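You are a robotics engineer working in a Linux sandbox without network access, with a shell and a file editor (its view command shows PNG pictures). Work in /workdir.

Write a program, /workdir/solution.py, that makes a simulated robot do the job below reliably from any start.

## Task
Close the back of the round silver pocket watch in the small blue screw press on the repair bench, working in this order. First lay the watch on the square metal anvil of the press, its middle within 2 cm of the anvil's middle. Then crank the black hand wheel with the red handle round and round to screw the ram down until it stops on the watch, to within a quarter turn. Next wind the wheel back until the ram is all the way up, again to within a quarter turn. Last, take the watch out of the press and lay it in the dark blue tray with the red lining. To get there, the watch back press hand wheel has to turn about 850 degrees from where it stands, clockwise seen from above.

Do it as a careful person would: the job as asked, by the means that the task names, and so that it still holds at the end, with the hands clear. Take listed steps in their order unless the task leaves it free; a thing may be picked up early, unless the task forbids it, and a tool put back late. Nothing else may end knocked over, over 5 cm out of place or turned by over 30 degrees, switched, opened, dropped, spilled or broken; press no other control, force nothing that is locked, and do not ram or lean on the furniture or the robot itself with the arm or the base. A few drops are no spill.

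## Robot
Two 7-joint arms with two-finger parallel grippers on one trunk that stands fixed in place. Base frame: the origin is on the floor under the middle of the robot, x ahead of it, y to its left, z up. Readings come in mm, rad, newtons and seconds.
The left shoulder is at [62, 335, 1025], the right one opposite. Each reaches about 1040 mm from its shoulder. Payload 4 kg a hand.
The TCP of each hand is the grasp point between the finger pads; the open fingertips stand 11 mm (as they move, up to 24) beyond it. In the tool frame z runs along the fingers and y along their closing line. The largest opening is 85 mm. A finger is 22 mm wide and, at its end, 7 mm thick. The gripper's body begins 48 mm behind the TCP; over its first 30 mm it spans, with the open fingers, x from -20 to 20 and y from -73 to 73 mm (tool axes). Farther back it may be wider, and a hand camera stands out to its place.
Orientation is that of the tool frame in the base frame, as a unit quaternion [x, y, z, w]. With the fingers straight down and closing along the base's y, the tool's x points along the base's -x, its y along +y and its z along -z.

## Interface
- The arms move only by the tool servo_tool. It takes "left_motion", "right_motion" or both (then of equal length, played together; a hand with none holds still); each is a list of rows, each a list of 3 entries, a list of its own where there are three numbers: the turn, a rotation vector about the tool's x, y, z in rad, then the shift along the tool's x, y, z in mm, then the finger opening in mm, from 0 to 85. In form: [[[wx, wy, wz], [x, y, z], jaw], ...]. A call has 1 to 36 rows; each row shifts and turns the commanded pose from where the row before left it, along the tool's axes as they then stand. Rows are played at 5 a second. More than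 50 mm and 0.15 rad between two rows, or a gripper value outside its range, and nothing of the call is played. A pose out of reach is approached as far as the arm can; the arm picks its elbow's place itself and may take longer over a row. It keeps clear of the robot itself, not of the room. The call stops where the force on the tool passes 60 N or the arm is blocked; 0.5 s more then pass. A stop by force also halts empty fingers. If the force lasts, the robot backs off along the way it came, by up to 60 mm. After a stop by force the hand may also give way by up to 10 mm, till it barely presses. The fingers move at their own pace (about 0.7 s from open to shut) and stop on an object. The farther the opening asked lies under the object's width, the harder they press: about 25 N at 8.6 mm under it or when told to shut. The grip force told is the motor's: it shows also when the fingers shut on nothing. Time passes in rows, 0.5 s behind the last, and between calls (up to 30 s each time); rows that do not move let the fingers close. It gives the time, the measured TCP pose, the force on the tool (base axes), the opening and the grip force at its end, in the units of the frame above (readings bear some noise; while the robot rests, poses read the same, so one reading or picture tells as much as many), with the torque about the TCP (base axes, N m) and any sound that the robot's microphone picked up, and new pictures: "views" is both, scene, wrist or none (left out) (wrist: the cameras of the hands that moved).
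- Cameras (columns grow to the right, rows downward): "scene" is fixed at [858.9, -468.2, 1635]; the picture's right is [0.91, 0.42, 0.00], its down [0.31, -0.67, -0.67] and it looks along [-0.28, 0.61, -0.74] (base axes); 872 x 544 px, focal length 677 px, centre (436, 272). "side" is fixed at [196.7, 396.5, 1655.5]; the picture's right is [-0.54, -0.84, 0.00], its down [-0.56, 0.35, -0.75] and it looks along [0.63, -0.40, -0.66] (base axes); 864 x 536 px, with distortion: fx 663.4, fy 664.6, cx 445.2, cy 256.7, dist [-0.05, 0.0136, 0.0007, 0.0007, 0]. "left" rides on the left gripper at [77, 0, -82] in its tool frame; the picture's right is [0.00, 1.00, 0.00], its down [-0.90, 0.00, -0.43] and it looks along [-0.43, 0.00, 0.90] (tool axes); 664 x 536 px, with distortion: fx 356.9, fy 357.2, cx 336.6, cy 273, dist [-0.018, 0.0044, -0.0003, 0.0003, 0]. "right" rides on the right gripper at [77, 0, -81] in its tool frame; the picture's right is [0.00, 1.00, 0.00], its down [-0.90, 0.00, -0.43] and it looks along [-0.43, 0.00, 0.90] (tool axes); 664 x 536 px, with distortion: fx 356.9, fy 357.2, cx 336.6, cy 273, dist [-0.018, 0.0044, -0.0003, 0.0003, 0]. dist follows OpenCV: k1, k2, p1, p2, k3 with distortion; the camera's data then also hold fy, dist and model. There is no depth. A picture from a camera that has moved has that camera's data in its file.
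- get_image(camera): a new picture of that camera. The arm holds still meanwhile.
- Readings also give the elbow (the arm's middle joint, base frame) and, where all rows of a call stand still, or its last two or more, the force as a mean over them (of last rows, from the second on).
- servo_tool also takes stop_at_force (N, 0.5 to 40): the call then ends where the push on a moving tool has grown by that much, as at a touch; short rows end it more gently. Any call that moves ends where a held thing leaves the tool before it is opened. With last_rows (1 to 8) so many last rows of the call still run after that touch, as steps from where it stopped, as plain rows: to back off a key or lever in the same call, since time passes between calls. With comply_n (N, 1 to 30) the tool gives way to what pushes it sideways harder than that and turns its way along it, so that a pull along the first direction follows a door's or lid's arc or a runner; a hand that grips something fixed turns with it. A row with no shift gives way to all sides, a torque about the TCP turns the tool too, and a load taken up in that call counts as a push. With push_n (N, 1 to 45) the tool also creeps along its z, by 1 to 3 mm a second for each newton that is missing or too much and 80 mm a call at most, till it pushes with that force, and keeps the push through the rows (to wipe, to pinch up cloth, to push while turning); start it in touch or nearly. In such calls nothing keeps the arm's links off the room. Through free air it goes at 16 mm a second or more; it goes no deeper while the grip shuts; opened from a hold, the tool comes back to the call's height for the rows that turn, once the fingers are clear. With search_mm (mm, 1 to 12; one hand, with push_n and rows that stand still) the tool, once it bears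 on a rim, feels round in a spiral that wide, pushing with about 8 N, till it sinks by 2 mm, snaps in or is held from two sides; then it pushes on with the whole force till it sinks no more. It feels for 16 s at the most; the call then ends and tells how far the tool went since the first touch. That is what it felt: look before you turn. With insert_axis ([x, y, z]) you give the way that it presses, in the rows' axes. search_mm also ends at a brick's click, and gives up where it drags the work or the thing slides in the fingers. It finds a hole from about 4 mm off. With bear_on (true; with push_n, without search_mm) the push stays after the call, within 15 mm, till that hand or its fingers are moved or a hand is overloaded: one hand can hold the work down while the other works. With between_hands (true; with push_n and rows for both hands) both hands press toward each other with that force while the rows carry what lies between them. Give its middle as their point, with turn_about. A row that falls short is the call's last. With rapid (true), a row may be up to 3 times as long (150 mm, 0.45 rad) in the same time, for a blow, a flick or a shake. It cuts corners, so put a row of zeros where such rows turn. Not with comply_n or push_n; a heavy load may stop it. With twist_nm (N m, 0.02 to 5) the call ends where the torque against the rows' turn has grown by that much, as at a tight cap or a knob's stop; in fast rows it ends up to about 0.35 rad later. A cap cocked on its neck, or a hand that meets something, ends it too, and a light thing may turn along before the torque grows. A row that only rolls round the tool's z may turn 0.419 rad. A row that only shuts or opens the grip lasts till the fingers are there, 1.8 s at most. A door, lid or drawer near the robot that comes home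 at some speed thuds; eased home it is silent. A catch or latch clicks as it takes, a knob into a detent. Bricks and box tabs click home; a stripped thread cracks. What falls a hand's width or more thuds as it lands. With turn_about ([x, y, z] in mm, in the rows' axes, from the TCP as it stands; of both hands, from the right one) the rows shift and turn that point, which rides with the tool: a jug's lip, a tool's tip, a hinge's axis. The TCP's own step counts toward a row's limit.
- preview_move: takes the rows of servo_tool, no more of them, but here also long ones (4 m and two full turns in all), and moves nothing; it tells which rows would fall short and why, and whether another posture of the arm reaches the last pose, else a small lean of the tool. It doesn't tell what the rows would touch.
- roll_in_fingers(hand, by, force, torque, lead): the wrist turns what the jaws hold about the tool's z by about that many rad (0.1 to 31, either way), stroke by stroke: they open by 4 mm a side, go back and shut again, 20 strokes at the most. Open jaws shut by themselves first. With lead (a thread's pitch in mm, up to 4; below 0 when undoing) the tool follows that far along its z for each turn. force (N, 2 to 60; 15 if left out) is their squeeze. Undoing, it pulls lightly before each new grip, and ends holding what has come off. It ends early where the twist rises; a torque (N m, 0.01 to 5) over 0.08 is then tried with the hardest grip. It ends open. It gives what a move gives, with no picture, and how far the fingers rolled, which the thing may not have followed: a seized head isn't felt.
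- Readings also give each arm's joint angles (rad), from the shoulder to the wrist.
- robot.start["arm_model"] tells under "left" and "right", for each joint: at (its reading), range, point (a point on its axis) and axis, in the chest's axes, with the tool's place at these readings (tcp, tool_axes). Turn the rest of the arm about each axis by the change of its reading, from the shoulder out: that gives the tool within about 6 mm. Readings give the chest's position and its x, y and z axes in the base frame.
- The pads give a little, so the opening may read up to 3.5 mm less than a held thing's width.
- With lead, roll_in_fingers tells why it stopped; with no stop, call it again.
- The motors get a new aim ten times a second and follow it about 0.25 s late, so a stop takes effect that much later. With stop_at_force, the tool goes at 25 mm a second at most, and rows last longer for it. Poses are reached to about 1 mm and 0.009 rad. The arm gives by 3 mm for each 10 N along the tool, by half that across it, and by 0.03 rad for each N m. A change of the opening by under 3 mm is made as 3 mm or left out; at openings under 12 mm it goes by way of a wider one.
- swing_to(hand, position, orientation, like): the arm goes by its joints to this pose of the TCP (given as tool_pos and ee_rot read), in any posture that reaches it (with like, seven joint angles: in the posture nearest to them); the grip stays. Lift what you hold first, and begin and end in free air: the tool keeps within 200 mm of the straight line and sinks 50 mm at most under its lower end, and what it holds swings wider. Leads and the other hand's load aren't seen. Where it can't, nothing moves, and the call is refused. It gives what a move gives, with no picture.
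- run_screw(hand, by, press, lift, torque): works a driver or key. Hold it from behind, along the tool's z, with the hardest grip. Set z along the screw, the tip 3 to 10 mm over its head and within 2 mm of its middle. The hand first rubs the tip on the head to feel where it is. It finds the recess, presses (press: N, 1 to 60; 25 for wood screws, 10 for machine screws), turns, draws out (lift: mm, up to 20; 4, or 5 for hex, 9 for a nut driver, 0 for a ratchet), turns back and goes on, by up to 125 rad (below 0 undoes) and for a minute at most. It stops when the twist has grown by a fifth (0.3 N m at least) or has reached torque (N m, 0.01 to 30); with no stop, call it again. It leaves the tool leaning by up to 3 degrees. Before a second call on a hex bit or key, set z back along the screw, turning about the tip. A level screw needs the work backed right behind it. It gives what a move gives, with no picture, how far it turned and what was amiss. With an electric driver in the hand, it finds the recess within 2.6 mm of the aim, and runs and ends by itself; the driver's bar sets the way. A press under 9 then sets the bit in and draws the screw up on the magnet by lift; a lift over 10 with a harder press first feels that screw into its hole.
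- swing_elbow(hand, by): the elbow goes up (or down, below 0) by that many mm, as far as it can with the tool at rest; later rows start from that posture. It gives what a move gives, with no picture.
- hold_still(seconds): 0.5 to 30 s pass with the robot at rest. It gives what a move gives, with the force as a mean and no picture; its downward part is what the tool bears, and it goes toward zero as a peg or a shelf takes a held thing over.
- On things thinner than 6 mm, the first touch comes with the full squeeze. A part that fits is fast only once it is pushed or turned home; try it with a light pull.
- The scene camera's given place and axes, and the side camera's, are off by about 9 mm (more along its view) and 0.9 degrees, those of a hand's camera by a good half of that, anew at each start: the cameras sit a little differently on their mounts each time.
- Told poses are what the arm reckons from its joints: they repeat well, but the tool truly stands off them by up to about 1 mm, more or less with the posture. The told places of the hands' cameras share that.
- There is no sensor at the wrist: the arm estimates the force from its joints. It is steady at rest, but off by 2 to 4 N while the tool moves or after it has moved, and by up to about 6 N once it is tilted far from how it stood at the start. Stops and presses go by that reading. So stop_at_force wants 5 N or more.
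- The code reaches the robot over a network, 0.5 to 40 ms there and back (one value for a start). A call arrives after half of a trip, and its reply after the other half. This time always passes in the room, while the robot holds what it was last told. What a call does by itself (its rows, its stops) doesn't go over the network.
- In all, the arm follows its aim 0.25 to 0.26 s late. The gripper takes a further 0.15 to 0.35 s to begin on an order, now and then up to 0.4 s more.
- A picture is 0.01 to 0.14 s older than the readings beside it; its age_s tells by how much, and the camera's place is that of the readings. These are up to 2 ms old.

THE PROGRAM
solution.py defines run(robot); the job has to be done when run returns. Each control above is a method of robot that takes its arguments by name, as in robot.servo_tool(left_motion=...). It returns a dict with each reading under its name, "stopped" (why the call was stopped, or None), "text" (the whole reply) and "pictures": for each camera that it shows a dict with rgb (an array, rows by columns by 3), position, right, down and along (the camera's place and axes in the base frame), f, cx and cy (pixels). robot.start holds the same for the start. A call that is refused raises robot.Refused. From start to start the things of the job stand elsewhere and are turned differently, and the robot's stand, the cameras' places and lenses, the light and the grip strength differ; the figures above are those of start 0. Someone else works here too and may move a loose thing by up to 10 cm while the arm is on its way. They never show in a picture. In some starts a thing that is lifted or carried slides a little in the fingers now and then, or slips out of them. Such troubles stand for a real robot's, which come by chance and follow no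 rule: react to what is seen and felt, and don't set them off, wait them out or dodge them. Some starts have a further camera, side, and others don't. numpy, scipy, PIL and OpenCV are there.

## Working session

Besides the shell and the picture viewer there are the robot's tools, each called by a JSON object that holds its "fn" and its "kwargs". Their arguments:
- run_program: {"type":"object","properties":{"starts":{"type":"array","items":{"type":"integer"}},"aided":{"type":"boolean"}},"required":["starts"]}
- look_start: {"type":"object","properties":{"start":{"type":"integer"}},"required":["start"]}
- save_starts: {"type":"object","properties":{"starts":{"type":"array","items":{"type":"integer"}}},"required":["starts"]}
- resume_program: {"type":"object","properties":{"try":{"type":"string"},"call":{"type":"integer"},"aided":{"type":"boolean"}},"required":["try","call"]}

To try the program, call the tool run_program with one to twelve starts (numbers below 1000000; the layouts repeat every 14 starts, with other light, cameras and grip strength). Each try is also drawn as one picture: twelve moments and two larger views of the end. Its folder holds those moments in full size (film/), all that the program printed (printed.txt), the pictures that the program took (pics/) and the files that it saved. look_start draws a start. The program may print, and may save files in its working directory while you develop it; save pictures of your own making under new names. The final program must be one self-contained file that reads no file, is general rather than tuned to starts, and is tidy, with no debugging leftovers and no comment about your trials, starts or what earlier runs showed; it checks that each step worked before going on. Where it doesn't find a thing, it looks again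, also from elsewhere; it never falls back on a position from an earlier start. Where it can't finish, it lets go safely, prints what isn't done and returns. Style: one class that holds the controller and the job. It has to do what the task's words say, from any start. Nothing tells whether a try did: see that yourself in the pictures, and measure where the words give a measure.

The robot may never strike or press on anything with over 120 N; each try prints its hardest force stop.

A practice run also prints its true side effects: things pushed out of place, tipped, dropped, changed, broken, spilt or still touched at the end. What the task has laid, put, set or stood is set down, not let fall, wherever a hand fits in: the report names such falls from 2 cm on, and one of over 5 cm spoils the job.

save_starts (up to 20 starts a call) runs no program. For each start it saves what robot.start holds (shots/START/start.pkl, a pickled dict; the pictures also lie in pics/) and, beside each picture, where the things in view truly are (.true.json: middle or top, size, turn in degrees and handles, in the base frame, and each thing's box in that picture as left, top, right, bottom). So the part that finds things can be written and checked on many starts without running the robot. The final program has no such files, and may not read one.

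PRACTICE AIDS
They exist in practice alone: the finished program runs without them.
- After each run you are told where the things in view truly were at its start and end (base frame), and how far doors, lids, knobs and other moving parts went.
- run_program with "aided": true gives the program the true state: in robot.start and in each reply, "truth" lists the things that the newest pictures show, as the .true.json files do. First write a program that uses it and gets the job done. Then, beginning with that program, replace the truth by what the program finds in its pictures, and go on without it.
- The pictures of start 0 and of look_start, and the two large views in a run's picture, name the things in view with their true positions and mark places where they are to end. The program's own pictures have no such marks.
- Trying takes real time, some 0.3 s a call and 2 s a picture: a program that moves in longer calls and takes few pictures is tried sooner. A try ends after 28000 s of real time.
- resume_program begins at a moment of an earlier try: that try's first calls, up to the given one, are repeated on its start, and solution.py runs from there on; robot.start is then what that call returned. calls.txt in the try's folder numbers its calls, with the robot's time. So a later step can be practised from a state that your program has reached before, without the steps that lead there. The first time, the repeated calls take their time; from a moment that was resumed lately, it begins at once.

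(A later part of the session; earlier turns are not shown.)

```bash
cd /workdir; sed -n 1,420p solution.py
```

```text
"""Close the back of the silver pocket watch in the screw press, then lay it in the tray.

Lengths are in mm and angles in rad. A pose is a pair (position, axes). A heading is a level
direction; a tilt is how far the fingers lean toward it from straight down, hand camera on top.
"""
from itertools import product
from types import SimpleNamespace

import cv2
import numpy as np
from scipy.optimize import least_squares
from scipy.spatial.transform import Rotation

DEG = np.pi / 180
UP = np.array([0.0, 0.0, 1.0])
HANDS = ("left", "right")
OUT_OF_REACH = "out of reach"

# The press, from the middle of the anvil's top: x toward the column, z up.
ANVIL_HALF, ANVIL_HEIGHT = 35.0, 28.0
BASE = ((-51.7, -56.5, -28.0), (119.5, 56.5, -13.0))
BOLT = ((-43.0, 40.0, -13.0), (-31.0, 53.0, -9.0))
COLUMN = ((50.0, -23.0, -12.0), (96.0, 23.0, 145.0))
HEAD = ((-24.0, -23.0, 85.0), (60.0, 23.0, 140.0))
LABEL = ((-24.4, 20.0, 93.0), (-24.4, -20.0, 93.0), (-24.4, -20.0, 127.5), (-24.4, 20.0, 127.5))
RAM_RADIUS, RAM_LOW = 20.0, 37.0
WHEEL_RADIUS, WHEEL_LOW, WHEEL_HIGH = 49.5, 155.0, 164.7
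CRANK_RADIUS, HANDLE_RADIUS, HANDLE_TOP = 40.0, 9.0, 214.0

TURN_DOWN = 850 * DEG

WATCH_WIDTH, FACE_RADIUS, FACE_HEIGHT, BELT_RADIUS, BELT_HEIGHT = 47.5, 20.2, 16.3, 24.2, 11.5
BOW_REACH, BOW_RADII, BOW_HEIGHT = 36.5, (5.7, 8.0), 7.5
LINING_HALF, LINING_HEIGHT, RIM_WIDTH, RIM_HEIGHT = np.array([74.0, 54.0]), 4.0, 6.0, 20.0

UPPER_ARM, FOREARM, WRIST_TO_TCP, MOST_STRETCH = 421.0, 314.0, 310.0, 724.0
# On the bench the hand's underside must clear low things; in the press its camera must clear the wheel.
BENCH_TILT, PRESS_TILT, CRANK_TILT = 55 * DEG, 65 * DEG, 68 * DEG
JAW_WIDE, JAW_NARROW, JAW_AROUND_WATCH, JAW_ON_WATCH, JAW_AROUND_HANDLE, JAW_ON_HANDLE = 85, 14, 62, 32, 42, 15
CARRY_HEIGHT, HOVER, SAFE_HEIGHT, STAND_OFF = ANVIL_HEIGHT + 11, 110.0, 250.0, 110.0
MAP_CELL = 4.0
MAP_X, MAP_Y = np.arange(-400, 200, MAP_CELL), np.arange(-700, 700, MAP_CELL)


def wrap(angle):
    return (angle + np.pi) % (2 * np.pi) - np.pi


def unit(vector):
    return vector / np.linalg.norm(vector, axis=-1, keepdims=True)


def ramp(value, zero, one):
    return np.clip((value - zero) / (one - zero), 0, 1)


def level(heading):
    """Level unit vectors for one heading or an array of them."""
    return np.stack([np.cos(heading), np.sin(heading), np.zeros_like(heading)], -1)


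def bearing(vector):
    return np.arctan2(vector[..., 1], vector[..., 0])


def turn(rotation_vector):
    return cv2.Rodrigues(np.asarray(rotation_vector, float))[0]


def turn_of(matrix):
    return Rotation.from_matrix(matrix).as_rotvec()


def ring(radius, height, count):
    return radius * level(np.arange(count) * 2 * np.pi / count) + height * UP


def lattice(xs, ys, zs):
    return np.stack(np.meshgrid(xs, ys, zs, indexing="ij"), -1).reshape(-1, 3).astype(float)


def make_view(picture, mount):
    """A picture's camera data and colour maps. `mount` corrects the camera's told place."""
    rgb = cv2.GaussianBlur(np.asarray(picture["rgb"], np.float32), (0, 0), 0.8)
    log = np.log(rgb + 8)
    r, g, b = np.moveaxis(log, 2, 0)
    return SimpleNamespace(
        rgb=rgb, log=log, mount=mount,
        eye=np.array(picture["position"], float),
        axes=np.column_stack([picture["right"], picture["down"], picture["along"]]),
        focal=np.array([picture["f"], picture.get("fy", picture["f"])]),
        centre=np.array([picture["cx"], picture["cy"]]) - 0.5,
        dist=picture.get("dist", np.zeros(5)),
        blue=ramp(b - r, 0.0, 0.25) * ramp(b - g, 0.0, 0.2),
        red=ramp(r - g, 0.35, 0.5) * ramp(r - 3 * g + 2 * b, 0.05, 0.25),
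        black=ramp(rgb.max(2), 125, 95) * ramp(np.abs(r - b), 0.5, 0.3))


def project(view, points):
    """Pixel coordinates of base-frame points; far outside for points the camera can't see."""
    local = ((points - view.eye) @ view.axes - view.mount[:3]) @ turn(view.mount[3:])
    x, y = np.moveaxis(np.clip(local[..., :2] / np.maximum(local[..., 2:], 1e-3), -2, 2), -1, 0)
    k1, k2, p1, p2, k3 = view.dist
    r2 = x * x + y * y
    gain = 1 + r2 * (k1 + r2 * (k2 + r2 * k3))
    bent = [x * gain + 2 * p1 * x * y + p2 * (r2 + 2 * x * x),
            y * gain + 2 * p2 * x * y + p1 * (r2 + 2 * y * y)]
    return np.stack(bent, -1) * view.focal + view.centre


def sample(image, pixels):
    """Interpolated image values at an array of pixel coordinates; zero outside the image."""
    count = pixels.size // 2
    sheet = np.resize(pixels.astype(np.float32), (count // 512 + 1, 512, 2))
    values = cv2.remap(image, sheet, None, cv2.INTER_LINEAR).reshape(-1, *image.shape[2:])
    return values[:count].reshape(pixels.shape[:-1] + image.shape[2:])


def press_likeness(view, middles, yaw):
    """How well (up to 1) the colours of a view fit a press at each of some anvil middles."""
    def share(image, points):
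        return sample(image, project(view, middles[:, None] + points @ turn(yaw * UP).T))
    frame = np.vstack([lattice([-44, -10, 20, 55, 90], [-49, 49], [-18]),
                       lattice([-45, 113], [-25, 0, 25], [-18]), lattice([-14, 30], [-17, 17], [98]),
                       lattice([88], [-16, 16], [15, 70, 130])])
    other = np.vstack([lattice([-26, 10], [-27, 27], [0]), lattice([-40, 20, 80], [-66, 66], [-20]),
                       lattice([-62, 131], [-45, 45], [-20]), lattice([108], [0], [70, 130])])
    handle = share(view.red, ring(CRANK_RADIUS, 176, 18)) + share(view.red, ring(CRANK_RADIUS, 213, 18))
    wheel = (share(view.black, ring(WHEEL_RADIUS - 6, WHEEL_HIGH - 5, 12))
             - 0.6 * share(view.black, ring(WHEEL_RADIUS + 10, WHEEL_HIGH - 5, 12))).mean(1)
    body = share(view.blue, frame).mean(1) - 0.7 * share(view.blue, other).mean(1)
    return 0.55 * body + 0.3 * wheel + 0.075 * handle.max(1)


def search_press(views):
    """The rough anvil middle and yaw that fit the views best, and the best single likeness."""
    middles = lattice(np.arange(0, 1200, 12), np.arange(-1100, 1100, 12), np.arange(820, 941, 20))
    hint = np.zeros(len(middles))
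    for view in views:
        blue, black, red = (sample(cv2.GaussianBlur(image, (0, 0), blur), project(view, middles + z * UP))
                            for image, blur, z in ((view.blue, 20, 10), (view.black, 7, 160),
                                                   (view.red, 20, 195)))
        hint += np.minimum(blue, 0.35) * black * np.minimum(red, 0.03)
    middles = middles[np.argsort(-hint)[:1500]]
    yaws = np.arange(-120, 121, 15) * DEG
    for step in (6, 3, 1.5):
        scores = np.array([[press_likeness(view, middles, yaw) for view in views] for yaw in yaws])
        total = (np.maximum(scores, 0) ** 2).sum(1)
        i, j = np.unravel_index(total.argmax(), total.shape)
        best = middles[j], yaws[i], scores[i, :, j].max()
        span = np.arange(-3, 4) * step
        middles, yaws = middles[j] + lattice(span, span, span), yaws[i] + span * DEG
    return best


def tool_axes(heading, tilt):
    z = level(heading) * np.sin(tilt) - UP * np.cos(tilt)
    x = level(heading) * np.cos(tilt) + UP * np.sin(tilt)
    return np.column_stack([x, np.cross(z, x), z])


def shifted(pose, back=0.0, up=0.0):
    """The pose drawn back against its heading and raised."""
    return pose[0] - back * level(bearing(pose[1][:, 2])) + up * UP, pose[1]


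def watch_pose(foot, heading, tilt):
    """The pose whose lower fingertip corners pinch a watch that rests on the point `foot`."""
    axes = tool_axes(heading, tilt)
    return foot + 4 * level(heading) + 2 * UP - axes @ [-11, 0, 21], axes


def subdivide(poses, step, step_turn):
    """The straight path through some poses, in steps of limited length."""
    path = [poses[0]]
    for (p0, axes0), (p1, axes1) in zip(poses, poses[1:]):
        swing = turn_of(axes0.T @ axes1)
        count = int(max(np.linalg.norm(p1 - p0) / step, np.linalg.norm(swing) / step_turn)) + 1
        path += [(p0 + (p1 - p0) * t, axes0 @ turn(swing * t)) for t in np.arange(1, count + 1) / count]
    return path


def finger_parts(jaw):
    """The fingers and their links as convex bodies (sets of points) in the tool frame."""
    tip, y = np.interp(jaw, [16, 48, 66, 85], [24, 21, 17, 11]), jaw / 2
    pad = [lattice([-11, 11], [y, y + min(7 + 0.6 * back, 13)], [tip - back]) for back in (0, 5, 10, 16, 24, 34)]
    knuckle = lattice([-19, 19], [y, y + 27], [tip - 46])
    links = lattice([-19, 19], [15, 40, 56 + 0.2 * jaw], [-55, -70, -88])
    parts = pad, [pad[-1], knuckle], [knuckle, links]
    return [np.vstack(part) * [1, side, 1] for part in parts for side in (1, -1)]


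def hand_points(jaw):
    """Points on the whole hand with its camera and wrist, in the tool frame."""
    boxes = [lattice([-55], [-18, 0, 18], [-84, -102, -120]), lattice([85], [-16, 16], [-84]),
             lattice([60, 95], [-16, 0, 16], [-104]), lattice([45, 78], [-50, 0, 50], [-142])]
    barrel = [ring(38 if z > -170 else 48, z, 8) for z in range(-105, -360, -40)]
    return np.vstack([*finger_parts(jaw), *boxes, *barrel])


def press_distance(points):
    """Signed distance from points in the press frame to the press, without its handle."""
    anvil = ((-ANVIL_HALF, -ANVIL_HALF, -ANVIL_HEIGHT), (ANVIL_HALF, ANVIL_HALF, 0))
    points = np.where([False, True, False], np.abs(points), points)
    gaps = [np.maximum(low - points, points - high) for low, high in (BASE, BOLT, COLUMN, HEAD, anvil)]
    out, z = np.hypot(points[..., 0], points[..., 1]), points[..., 2]
    for radius, low, high in ((WHEEL_RADIUS, WHEEL_LOW, WHEEL_HIGH), (RAM_RADIUS, RAM_LOW, WHEEL_LOW)):
        gaps.append(np.stack([out - radius, np.maximum(low - z, z - high)], -1))
    return np.min([np.linalg.norm(np.maximum(gap, 0), axis=-1) + np.minimum(gap.max(-1), 0)
                   for gap in gaps], axis=0)


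def make_arm(start, hand):
    model, chest = start["arm_model"][hand], np.array(start["chest position"])
    return SimpleNamespace(
        at=np.array(model["at"]), limits=np.array(model["range"]), axes=unit(np.array(model["axis"])),
        points=model["point"] + chest, shoulder=model["point"][1] + chest,
        tcp=model["tcp"] + chest, tool=np.transpose(model["tool_axes"]))


def forward(arm, joints):
    """The tool's pose, and a point on each joint's axis with its direction."""
    rotation, shift, points, axes = np.eye(3), np.zeros(3), [], []
    for point, axis, angle in zip(arm.points, arm.axes, joints - arm.at):
        points.append(rotation @ point + shift)
        axes.append(rotation @ axis)
        rotation = rotation @ turn(axis * angle)
        shift = points[-1] - rotation @ point
    return rotation @ arm.tcp + shift, rotation @ arm.tool, np.array(points), np.array(axes)


def stretch(arm, pose):
    """How far the wrist is from the shoulder at a pose of the tool."""
    return np.linalg.norm(pose[0] - WRIST_TO_TCP * pose[1][:, 2] - arm.shoulder)


def postures(arm, pose):
    """Joint angles that reach a pose: elbow up at several leans, with either wrist flip."""
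    reach = pose[0] - WRIST_TO_TCP * pose[1][:, 2] - arm.shoulder
    length, line = np.linalg.norm(reach), unit(reach)
    if not 250 < length < UPPER_ARM + FOREARM - 5:
        return
    lift = np.arccos((UPPER_ARM ** 2 + length ** 2 - FOREARM ** 2) / (2 * UPPER_ARM * length))
    side = -np.sign(arm.axes[0, 2])
    for lean in side * np.array([0, -0.4, 0.4, -0.8]):
        hinge = turn(line * lean) @ unit(np.cross(UP, line))
        upper = turn(-hinge * lift) @ line
        frames = [np.column_stack([np.cross(hinge, link), hinge, link])
                  for link in (upper, unit(reach - UPPER_ARM * upper))]
        triples = [Rotation.from_matrix(matrix).as_euler("ZYZ")
                   for matrix in (frames[0], frames[1].T @ pose[1] @ turn(np.pi * UP))]
        shoulders, wrists = ([angles, wrap(angles * [1, -1, 1] + [np.pi, 0, np.pi])] for angles in triples)
        shoulder = min(shoulders, key=lambda angles: abs(angles[2]))
        bend = np.arccos(frames[0][:, 2] @ frames[1][:, 2])
        for wrist in wrists:
            yield np.r_[shoulder, bend, wrist] * [-side, 1, side, 1, side, 1, side]


def leeway(arm, joints, poses):
    """The least room (rad) left to the joints when the arm servos through poses; below 0 it can't."""
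    least = np.inf
    for position, axes in subdivide([forward(arm, joints)[:2], *poses], 15, 0.06):
        for _ in range(2):
            tcp, tool, points, hinges = forward(arm, joints)
            miss = np.r_[(position - tcp) / 300, turn_of(axes @ tool.T)]
            jacobian = np.vstack([np.cross(hinges, tcp - points).T / 300, hinges.T])
            joints = joints + jacobian.T @ np.linalg.solve(jacobian @ jacobian.T + 1e-4 * np.eye(6), miss)
        room = np.minimum(joints - arm.limits[:, 0], arm.limits[:, 1] - joints).min() - 0.1
        elbow_up = (points[3, 2] - min(points[1, 2], points[5, 2]) - 20) / 150
        least = min(least, room, elbow_up, 2 - 100 * np.linalg.norm(miss))
        if least < -0.5:
            break
    return least


def border(corners, count):
    """Short strokes (pairs of points) along a polygon's sides, clear of its corners."""
    corners = np.asarray(corners, float)
    sides = np.roll(corners, -1, 0) - corners
    points = corners[:, None] + sides[:, None] * np.linspace(0.05, 0.95, count + 2)[1:-1, None]
    return np.stack([points, points + unit(sides)[:, None]], 2).reshape(-1, 2, 3)


def rectangle(x0, y0, x1, y1, z=0.0):
    return np.array([[x0, y0, z], [x1, y0, z], [x1, y1, z], [x0, y1, z]], float)


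def press_edges(eye):
    """Strokes along the outlines of the press as seen from a point in its frame, with their colours.

    Outlines run counterclockwise; a colour weighs log RGB so that it is greater inside.
    """
    groups = [(border(LABEL, 5), (1, 0, 0))]
    for strokes, near, far, colour in (
            (border(rectangle(-ANVIL_HALF, -ANVIL_HALF, ANVIL_HALF, ANVIL_HALF), 8), 0, 0, (1, 0, -0.7)),
            (border(rectangle(*BASE[0][:2], *BASE[1][:2]), 8), -23, -13, (-1, 0, 1)),
            (border(ring(WHEEL_RADIUS, 0, 36), 1), WHEEL_LOW, WHEEL_HIGH, (-0.3, -0.4, -0.3))):
        facing = np.cross(strokes[:, 1] - strokes[:, 0], eye - strokes[:, 0])[:, 2:] < 0
        strokes[..., 2] = np.where(facing, near, far)
        groups.append((strokes, colour))
    strokes = np.vstack([strokes for strokes, _ in groups])
    colours = np.vstack([[colour] * len(strokes) for strokes, colour in groups])
    rays = strokes[:, :1] + unit(eye - strokes[:, :1]) * np.arange(6, 260, 4)[:, None]
    seen = press_distance(rays).min(1) > 0
    return strokes[seen], colours[seen]


def finger_edges():
    """Strokes round the light strip and under the dark pad of each wide open finger, in the tool frame."""
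    inner, outer, back, tip = 45.3, 50.5, -25.7, 9.5
    strip = border([[11, inner, back], [11, outer, back], [11, outer, tip], [11, inner, tip]], 4)
    pad = border([[-11.6, 43.8, tip], [-11.6, 43.8, back]], 4)[:4]
    strokes = np.vstack([strip, pad])
    colours = np.repeat([0.33, -0.33], [len(strip), len(pad)])[:, None] * np.ones(3)
    return np.vstack([strokes, strokes[:, ::-1] * [1, -1, 1]]), np.vstack([colours, colours])


def across(view, strokes):
    """The pixels of some strokes and the outward normals there."""
    pixels = project(view, strokes)
    return pixels[..., 0, :], unit(pixels[..., 1, :] - pixels[..., 0, :] + 1e-9)[..., ::-1] * [-1, 1]


def find_edges(view, strokes, colours, reach):
    """Where the picture has each stroke's edge, within `reach` pixels, and its weighted normal."""
    pixels, normals = across(view, strokes)
    steps = np.arange(-reach - 1, reach + 1.1, 0.25)
    values = sample(view.rgb, pixels[:, None] + normals[:, None] * steps[:, None])
    profile = (values / (values.mean(1, keepdims=True) + 8) * colours[:, None]).sum(2)
    fall, steps = profile[:, :-8] - profile[:, 8:], steps[4:-4]
    best = steps[(fall * (1 - 0.4 * (steps / reach) ** 2)).argmax(1)]
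    near = np.maximum(fall, 1e-6) ** 3 * (np.abs(steps - best[:, None]) <= 2)
    found = pixels + normals * ((near * steps).sum(1) / near.sum(1))[:, None]
    return found, normals * ramp(fall.max(1), 0.08, 0.25)[:, None]


def search_mount(view):
    """Shift a hand camera's told place to where the fingers fit its picture best."""
    strokes, colours = finger_edges()
    strokes = view.pose[0] + strokes @ view.pose[1].T
    for step in (2.0, 0.6):
        span = np.arange(-8, 9) * step
        shifts = lattice(span, span, 1.5 * span)
        pixels, normals = across(view, strokes - (shifts @ view.axes.T)[:, None, None])
        light = cv2.GaussianBlur(view.log[..., 2], (0, 0), 1.5 * step)
        fall = sample(light, pixels - 3 * step * normals) - sample(light, pixels + 3 * step * normals)
        view.mount[:3] += shifts[np.tanh(3 * fall * colours[:, 2]).sum(1).argmax()]


def fit_press(views, anvil, yaw):
    """Fit the press and the hand camera's mount (in place) to the edges in some views.

    Gives the anvil's middle, the yaw, and the share of the press's edges that were matched.
    """
    mount = views[0].mount
    finger_strokes, finger_colours = finger_edges()
    fingers = [view.pose[0] + finger_strokes @ view.pose[1].T for view in views]
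    presses = [press_edges((view.eye - anvil) @ turn(yaw * UP)) for view in views]

    def strokes(x):
        mount[:] = x[4:]
        return [np.vstack([finger, x[:3] + press[0] @ turn(x[3] * UP).T])
                for finger, press in zip(fingers, presses)]

    def misses(x):
        return [((project(view, model[:, 0]) - found) * normals).sum(1)
                for view, model, (found, normals) in zip(views, strokes(x), edges)]

    x = np.r_[anvil, yaw, mount]
    for reach in (12, 8, 5, 3, 2.5):
        edges = [find_edges(view, model, np.vstack([finger_colours, press[1]]), reach)
                 for view, model, press in zip(views, strokes(x), presses)]
        x = least_squares(lambda x: np.concatenate([*misses(x), x[4:7] / 10, x[7:] / DEG]), x,
                          loss="cauchy", f_scale=reach / 5, x_scale="jac").x
    matched = [((np.abs(miss) < 1.2) & normals.any(1))[len(finger_strokes):].mean()
               for miss, (_, normals) in zip(misses(x), edges)]
    return x[:3], x[3], np.mean(matched)


def cover(view, bodies, margin):
    """A picture-sized mask: 0 where some convex bodies (sets of points) are, 1 elsewhere."""
    free = np.ones(view.rgb.shape[:2], np.float32)
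    for body in bodies:
        hull = cv2.convexHull(project(view, body).astype(np.int32))
        cv2.fillConvexPoly(free, hull, 0)
        cv2.polylines(free, [hull], True, 0, 2 * margin)
    return free


def hand_view(picture, mount, pose, gap):
    """A hand camera's view, with what the fingers leave free and the way its edges run."""
    view = make_view(picture, mount)
    parts = [*finger_parts(gap), lattice([-38, 38], [-40, 40], [-75, -66])]
    view.pose, view.free = pose, cover(view, [pose[0] + part @ pose[1].T for part in parts], 5)
    gy, gx = np.gradient(view.log, axis=(0, 1))
    weight = view.free / ((gx * gx + gy * gy).sum(2) + 0.04 ** 2)
    view.grain = np.dstack([(gx * gx - gy * gy).sum(2), (2 * gx * gy).sum(2)]) * weight[..., None]
    return view


def masked(view, mask):
    """A copy of a hand camera's view that is blind where the mask is 0."""
    return SimpleNamespace(**{**vars(view), "free": view.free * mask, "grain": view.grain * mask[..., None]})


def alignment(view, strokes):
    """How well (up to 1) edges in the picture run along sets of strokes."""
    pixels, normals = across(view, strokes)
    (x, y), grain = np.moveaxis(normals, -1, 0), sample(view.grain, pixels)
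    return (grain[..., 0] * (x * x - y * y) + grain[..., 1] * 2 * x * y).mean(-1)


def spots_in_view(view, height):
    """Points at a height, about two pixels apart all over the picture."""
    rows, columns = view.free.shape
    rays = lattice(*[(np.arange(0, size, 2) - centre) / focal
                     for size, centre, focal in zip((columns, rows), view.centre, view.focal)], [1]) @ view.axes.T
    rays = rays[unit(rays)[:, 2] < -0.5]
    return view.eye + rays * (height - view.eye[2]) / rays[:, 2:]
```

```bash
cd /workdir; sed -n 420,800p solution.py
```

```text
def tint(view, points):
    """Log ratios of red to green and of green to blue."""
    return -np.diff(sample(view.log, project(view, points)))


def roundness(view, feet):
    """How well the picture shows the two circles of a watch that rests on each of some points."""
    face, belt = (alignment(view, feet[:, None, None] + border(ring(radius, height, 24), 1))
                  for radius, height in ((FACE_RADIUS, FACE_HEIGHT), (BELT_RADIUS, BELT_HEIGHT)))
    return 0.7 * face + 0.3 * belt


def roundest(view, foot, reach):
    """The point near `foot`, and level with it, where a watch fits best, and its roundness."""
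    for span in (np.arange(-reach, reach + 1.0), np.linspace(-1, 1, 9)):
        feet = foot + lattice(span, span, [0])
        scores = roundness(view, feet)
        foot = feet[scores.argmax()]
    return foot, scores.max()


def bow_direction(view, foot):
    """The heading from a watch's middle to the ring on its crown; None where that doesn't show."""
    headings = np.arange(0, 360, 1.5) * DEG
    strokes = np.vstack([border(ring(radius, BOW_HEIGHT, 16), 1) for radius in BOW_RADII])
    scores = alignment(view, (foot + BOW_REACH * level(headings))[:, None, None] + strokes)
    return headings[scores.argmax()] if scores.max() > 0.25 else None


def rectangle_cover(evidence, half, yaw):
    """For each cell of a map, the sum over a turned rectangle round it, as a share of its area."""
    span = np.arange(-24, 25) * MAP_CELL
    local = (lattice(span, span, [0]) @ turn(yaw * UP))[:, :2]
    kernel = ramp((np.abs(local) - half).max(1), 2, -8).reshape(len(span), -1)
    return cv2.filter2D(evidence, -1, kernel / kernel.sum(), borderType=cv2.BORDER_CONSTANT)


class WatchPressJob:
    """Controller and job. A step that can't be done raises RuntimeError."""

    def __init__(self, robot):
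        self.robot = robot
        self.state = robot.start
        self.arms = {hand: make_arm(robot.start, hand) for hand in HANDS}
        self.mounts = {hand: np.zeros(6) for hand in HANDS}
        self.palettes = {}
        self.hand = self.crank_hand = self.aim = None
        self.jaw = JAW_WIDE
        self.anvil = self.yaw = self.tray = None
        self.views = []
        self.relief = np.zeros((len(MAP_X), len(MAP_Y)), np.float32)
        self.press_heading = None
        self.missed = []
        self.lifted = False

    # ---- The job ----

    def run(self):
        steps = [("lay the watch on the anvil", self.load_press),
                 ("screw the ram down onto the watch", self.screw_down),
                 ("wind the ram all the way up", self.wind_up),
                 ("lay the watch in the tray", self.unload_press)]
        try:
            self.find_press()
            while steps:
                steps[0][1]()
                print("Done:", steps.pop(0)[0])
        except (RuntimeError, self.robot.Refused) as problem:
            print(f"Stopped: {problem}. Not done:", "; ".join(name for name, _ in steps))
        try:
            self.stand_clear()
        except (RuntimeError, self.robot.Refused) as problem:
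            print("The hand is not fully withdrawn:", problem)

    def load_press(self):
        self.find_tray(self.views)
        watch = self.find_watch(self.views)
        self.map_bench(watch)
        for _ in range(8):
            self.carry(watch, self.anvil_options, self.put_on_anvil)
            watch = self.find_watch()
            if np.linalg.norm(watch.foot - self.anvil) < 13:
                return
        raise RuntimeError("the watch does not lie in the middle of the anvil")

    def screw_down(self):
        self.face_wheel()
        turned = self.crank(-1, TURN_DOWN - 90 * DEG, TURN_DOWN + 150 * DEG)
        print(f"The ram stopped after {turned / DEG:.0f} degrees clockwise.")

    def wind_up(self):
        turned = self.crank(1, TURN_DOWN, 2 * TURN_DOWN)
        print(f"The ram reached its top after {turned / DEG:.0f} degrees back.")
        self.withdraw()

    def unload_press(self):
        self.travel(self.entry(self.rank(self.hand, self.anvil_options())[0][1]))
        watch = self.find_watch()
        for _ in range(8):
            self.carry(watch, self.tray_options, self.put_in_tray)
            watch = self.find_watch()
            self.find_tray()
            if self.tray_distance(watch.foot) < 0 and not self.leans(watch.foot):
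                return
        raise RuntimeError("the watch does not lie in the tray")

    def stand_clear(self):
        self.aim = self.pose()
        if self.holds(WATCH_WIDTH):
            self.set_down(self.bench)
        self.withdraw()
        self.rise()
        self.fold(self.joints()[4:])

    # ---- Carrying the watch ----

    def carry(self, watch, goal_options, put):
        """One try at moving the watch. It ends with an empty hand, however far it got."""
        if self.leans(watch.foot) or len(self.missed) > 1 and not self.on_anvil(watch.foot):
            self.slide_clear(watch)
            return
        hand, grasp, goal = self.plan_carry(watch, goal_options)
        self.use_hand(hand)
        self.travel(self.entry(grasp), [grasp, self.carrying(grasp), self.carrying(goal), goal, self.entry(goal)])
        if self.pick(watch, grasp):
            put(goal)
        if self.holds(WATCH_WIDTH):
            self.move(self.route(self.carrying(grasp)), step=20)
            self.set_down(self.bench)
        self.withdraw()

    def pick(self, watch, grasp):
        """Close in on the watch, looking again on the way, and lift it. Tells whether it is held."""
        near = shifted(grasp, 60, 8) if self.in_press(grasp) else shifted(grasp, up=24)
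        for pose in (self.entry(grasp), near):
            self.move([pose], JAW_AROUND_WATCH, step=20)
            seen = self.see_watch([self.look()], watch.foot)
            if (seen is None or np.linalg.norm(seen.foot - watch.foot) > 5
                    or self.bow_cost(seen, grasp) > self.bow_cost(watch, grasp) + 8):
                self.move([self.entry(grasp)], step=20)
                return False
        grasp = (grasp[0] + seen.foot - watch.foot, grasp[1])
        self.move([shifted(grasp, up=8 if self.in_press(grasp) else 18), grasp], step=4, force=9)
        if np.linalg.norm(self.pose()[0] - grasp[0]) < 4:
            self.set_jaw(JAW_ON_WATCH)
        if not self.holds(WATCH_WIDTH):
            self.missed.append(grasp)
            self.set_jaw(JAW_AROUND_WATCH)
            return False
        self.missed, self.lifted = [], True
        out = self.carrying(grasp)
        stopped = self.move([shifted(grasp, up=out[0][2] - grasp[0][2]), out], step=8, force=15)
        return not stopped and self.holds(WATCH_WIDTH)

    def slide_clear(self, watch):
        """Slide a watch that leans or can't be gripped to a freer spot, with the fingertips on its back."""
        over = self.rank(self.hand, [(0, shifted(watch_pose(watch.foot, heading, PRESS_TILT), 4, 24))
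                                     for heading in self.headings()])[0][1]
        self.travel(self.entry(over), [over])
        seen = self.see_watch([self.look()], watch.foot)
        if seen is None or np.linalg.norm(seen.foot - watch.foot) > 12:
            return
        steps = np.vstack([ring(length, 0, 24) for length in (30, 45)])
        rims = watch.foot + steps[:, None] + ring(BELT_RADIUS + 8, 5, 16)
        side = np.sign(self.tray_distance(watch.foot) - RIM_WIDTH / 2)
        room = np.minimum(press_distance(self.to_press(rims)), side * self.tray_distance(rims))
        step = steps[(room - sample(self.relief, self.to_map(rims))).min(1).argmax()]
        self.set_jaw(JAW_NARROW)
        self.move([shifted(over, up=18)], step=10, force=10)
        self.move([shifted(self.aim, up=-33)], step=2, force=6)
        self.move([shifted(self.aim, up=-2), (over[0] + step - 15 * UP, over[1])], step=4, force=25, loaded=True)
        self.move([shifted(self.aim, up=20)], loaded=True)
        self.missed = []
        self.withdraw()

    def put_on_anvil(self, goal):
        if self.move(self.route(self.carrying(goal)), step=20) or not self.holds(WATCH_WIDTH):
            return
        goal = shifted(goal, back=np.clip(self.slide_in_fingers(), 0, 12))
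        lift = self.aim[0][2] - goal[0][2]
        if self.move([shifted(goal, 70, lift), shifted(goal, 0, lift)], step=5, force=10):
            if self.holds(WATCH_WIDTH):
                self.move([shifted(goal, STAND_OFF, lift)], step=10)
        else:
            self.set_down(self.anvil[2])
        self.press_heading = bearing(goal[1][:, 2])

    def put_in_tray(self, goal):
        """Look at the tray from before it and from over it, and follow it if it has been moved."""
        back = 60
        for _ in range(7):
            if self.move(self.route(shifted(self.carrying(goal), back)), step=20) or not self.holds(WATCH_WIDTH):
                return
            view = self.look()
            beside_watch = cover(view, [self.held_foot() + ring(BELT_RADIUS, BELT_HEIGHT, 16)], 8)
            tray = self.see_tray([masked(view, beside_watch)], 0.06)
            if tray is None:
                return
            if tray is not self.tray:
                self.tray, back = tray, 60
                goal = self.rank(self.hand, self.tray_options())[0][1]
            elif back:
                back = 0
            else:
                self.set_down(self.bench + LINING_HEIGHT)
                return

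    def set_down(self, height):
        """Lower the watch until it touches, at about the given height, ease off and let go."""
        drop = self.held_foot()[2] - height
        if self.move([shifted(self.aim, up=-drop - 2)], step=2, force=6) == OUT_OF_REACH:
            raise RuntimeError("the arm can't lower the watch")
        self.move([shifted(self.aim, up=self.pose()[0][2] - self.aim[0][2])], loaded=True)
        self.set_jaw(JAW_AROUND_WATCH)

    def withdraw(self):
        """Draw the open hand back from the press, or up from the bench."""
        if self.jaw < JAW_AROUND_HANDLE:
            self.set_jaw(JAW_AROUND_WATCH)
        if self.in_press(self.aim):
            ahead = (self.anvil - self.aim[0]) @ level(bearing(self.aim[1][:, 2]))
            self.move([shifted(self.aim, up=7), shifted(self.aim, STAND_OFF + 10 - ahead, 11)], step=12)
        elif self.aim[0][2] < self.bench + HOVER:
            self.move([shifted(self.aim, up=self.bench + HOVER + 25 - self.aim[0][2])], step=15)

    def on_anvil(self, foot):
        return foot[2] > self.anvil[2] - 1

    def leans(self, foot):
        """Whether a watch seen at this point must be propped on the press's base or the tray's rim."""
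        on_base = press_distance(self.to_press(foot) + 5 * UP) < BELT_RADIUS - 3 and not self.on_anvil(foot)
        return on_base or abs(self.tray_distance(foot)) < BELT_RADIUS + 3

    def in_press(self, pose):
        return np.linalg.norm((pose[0] - self.anvil)[:2]) < 72

    def entry(self, pose):
        """Where the empty hand waits before, and goes after, working at a pose."""
        return self.carrying(pose) if self.in_press(pose) else shifted(pose, up=HOVER)

    def carrying(self, pose):
        """Where the hand holds the watch, just higher than the anvil, before or after a pose."""
        height = self.bench + CARRY_HEIGHT + 22
        return shifted(pose, STAND_OFF * self.in_press(pose), height - pose[0][2])

    # ---- Cranking ----

    def crank(self, sense, least, most):
        """Turn the wheel (1: counterclockwise) to its stop, which must lie within the given turns.

        It is at its stop when two strokes in a row, each with a fresh grip, don't move it.
        """
        angle, turned, stalls, fresh = self.handle_angle(), 0.0, 0, True
        while turned < most:
            if fresh:
                self.grip_handle(angle)
            gripped = self.holds(2 * HANDLE_RADIUS)
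            stroke = (40 if fresh else 120) * DEG
            arc = angle + sense * np.linspace(0, stroke, int(stroke / (7 * DEG)) + 1)[1:]
            stopped = self.move([self.crank_pose(a) for a in arc], force=20 + 4 * stalls, loaded=True)
            gain = wrap(sense * (self.handle_angle() - angle))
            angle, turned = angle + sense * gain, turned + gain
            stalls = stalls + 1 if fresh and gain < 12 * DEG else 0
            if stalls >= 2 and gripped and turned > least:
                return turned
            if stalls >= 4:
                raise RuntimeError(f"the wheel sticks after {turned / DEG:.0f} degrees")
            fresh = bool(stopped) or gain < stroke - 25 * DEG or not self.holds(2 * HANDLE_RADIUS)
        raise RuntimeError(f"the wheel has met no stop in {turned / DEG:.0f} degrees")

    def crank_pose(self, angle):
        """The hand's pose for a handle angle, pointing away from the shoulder for the longest reach.

        The handle is fixed to the wheel, so it rolls along a pad while it is pulled or pushed.
        The hand's round is drawn out along the fingers to keep up with that, as far as the arm reaches.
        """
        heading = bearing(self.anvil - self.arm.shoulder)
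        axes, ahead, out = tool_axes(heading, CRANK_TILT), level(heading), level(angle)
        rolled = 1.2 * HANDLE_RADIUS * (out @ ahead) * ahead
        pose = self.anvil + (HANDLE_TOP - 18) * UP + CRANK_RADIUS * out + rolled - 4 * axes[:, 2], axes
        return shifted(pose, max(0, stretch(self.arm, pose) - MOST_STRETCH))

    def face_wheel(self):
        self.use_hand(self.crank_hand)
        far_side = bearing(self.anvil - self.arm.shoulder)
        round_trip = [self.crank_pose(far_side + angle) for angle in np.arange(9) * np.pi / 4]
        self.travel(shifted(round_trip[0], 150), round_trip)

    def grip_handle(self, angle):
        pose = self.crank_pose(angle)
        self.set_jaw(JAW_AROUND_HANDLE)
        if abs((pose[0] - self.aim[0]) @ pose[1][:, 1]) > 11:
            ahead = (pose[0] - self.aim[0]) @ level(bearing(pose[1][:, 2]))
            self.move([shifted(self.aim, max(0, 55 - ahead)), shifted(pose, 55)], step=15)
        self.move([pose], step=10, force=15)
        self.set_jaw(JAW_ON_HANDLE)

    # ---- Planning ----

    def headings(self):
        return self.yaw + np.arange(-85, 86, 5) * DEG

    def grasp_options(self, watch):
        """Where room is short the hand may stand a little aside. What has missed is not tried again."""
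        inside = self.on_anvil(watch.foot)
        options = []
        for heading, aside in product(self.headings(), (0, -3.5, 3.5)):
            foot = watch.foot + aside * level(heading + np.pi / 2)
            pose = watch_pose(foot, heading, PRESS_TILT if inside else BENCH_TILT)
            cost = self.bow_cost(watch, pose) + 0.3 * abs(aside)
            for position, axes in self.missed:
                cost += 12 * ramp(np.linalg.norm(position - pose[0]) / 60 + np.linalg.norm(axes - pose[1]), 0.7, 0)
            if inside and self.press_heading is not None:
                cost += 15 * abs(wrap(heading - self.press_heading))
            options.append((cost, pose))
        return options

    def anvil_options(self):
        return [(0, shifted(watch_pose(self.anvil, heading, PRESS_TILT), 2)) for heading in self.headings()]

    def tray_options(self):
        options = []
        for heading, short in product(self.headings(), (0, 20, 40)):
            foot = self.tray.middle - short * level(heading)
            if self.tray_distance(foot) < -32:
                options.append((0.15 * short, watch_pose(foot, heading, BENCH_TILT)))
        return options

    @staticmethod
    def bow_cost(watch, pose):
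        """Grows as the watch's bow comes near the fingers' closing line."""
        if watch.bow is None:
            return 0.0
        apart = np.arccos(abs(level(watch.bow) @ pose[1][:, 1]))
        return 3 * ramp(apart, 60 * DEG, 40 * DEG) + 30 * ramp(apart, 42 * DEG, 15 * DEG)

    def rank(self, hand, options):
        """Options (cost, pose) in the order of their cost with reach and obstacles counted in."""
        arm, ranked = self.arms[hand], []
        for cost, pose in options:
            heading, reach = bearing(pose[1][:, 2]), stretch(arm, pose)
            cost += 3 * ramp(reach, 660, 722) + 3 * ramp(reach, 340, 280) + 1000 * (not 275 < reach < MOST_STRETCH)
            cost += wrap(heading - self.yaw) ** 2 + wrap(heading - bearing(pose[0] - arm.shoulder)) ** 2
            if cost < 1000:
                cost += self.crowding([self.entry(pose), pose], JAW_AROUND_WATCH)
            ranked.append((cost, pose))
        return sorted(ranked, key=lambda option: option[0])

    def plan_carry(self, watch, goal_options):
        """The hand, the pose to take the watch in and the pose to lay it down in."""
        plans = []
        for hand in HANDS:
            (take, grasp), (lay, goal) = (self.rank(hand, options)[0]
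                                          for options in (self.grasp_options(watch), goal_options()))
            plans.append((take + lay + 6 * (hand != self.hand), hand, grasp, goal))
        cost, *plan = min(plans, key=lambda plan: plan[0])
        if cost >= 1000:
            raise RuntimeError("no hand reaches both the watch and its place")
        return plan

    def crowding(self, poses, jaw):
        """A cost for how far the hand would cut into the press or other things along a path."""
        shape = hand_points(jaw)
        points = np.array([p + shape @ axes.T for p, axes in subdivide(poses, 20, 0.1)])
        local = self.to_press(points)
        press = np.max(np.where(local[..., 2] > 20, 6, 1) - press_distance(local))
        height = points[..., 2] - self.bench
        rim = np.minimum(RIM_HEIGHT + 1 - height, RIM_WIDTH + 1 - abs(self.tray_distance(points) - RIM_WIDTH / 2))
        things = sample(self.relief, self.to_map(points)) - height
        return np.interp([press, rim.max()], [-4, 0, 40], [0, 5, 160]).sum() + 0.1 * things.max(initial=0)

    def route(self, goal):
        """A way from the present pose to a goal: straight if that is free, else back or over."""
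        rise_cost = 0.15 if self.holds(WATCH_WIDTH) else 0.005
        ways = []
        for back, rise in product((0, 60, 120), (0, 50, 120)):
            way = [shifted(self.aim, back, rise), shifted(goal, back, rise), goal] if back or rise else [goal]
            ways.append((self.crowding([self.aim, *way], self.jaw + 20) + 0.01 * back + rise_cost * rise, way))
        return min(ways, key=lambda way: way[0])[1]
```

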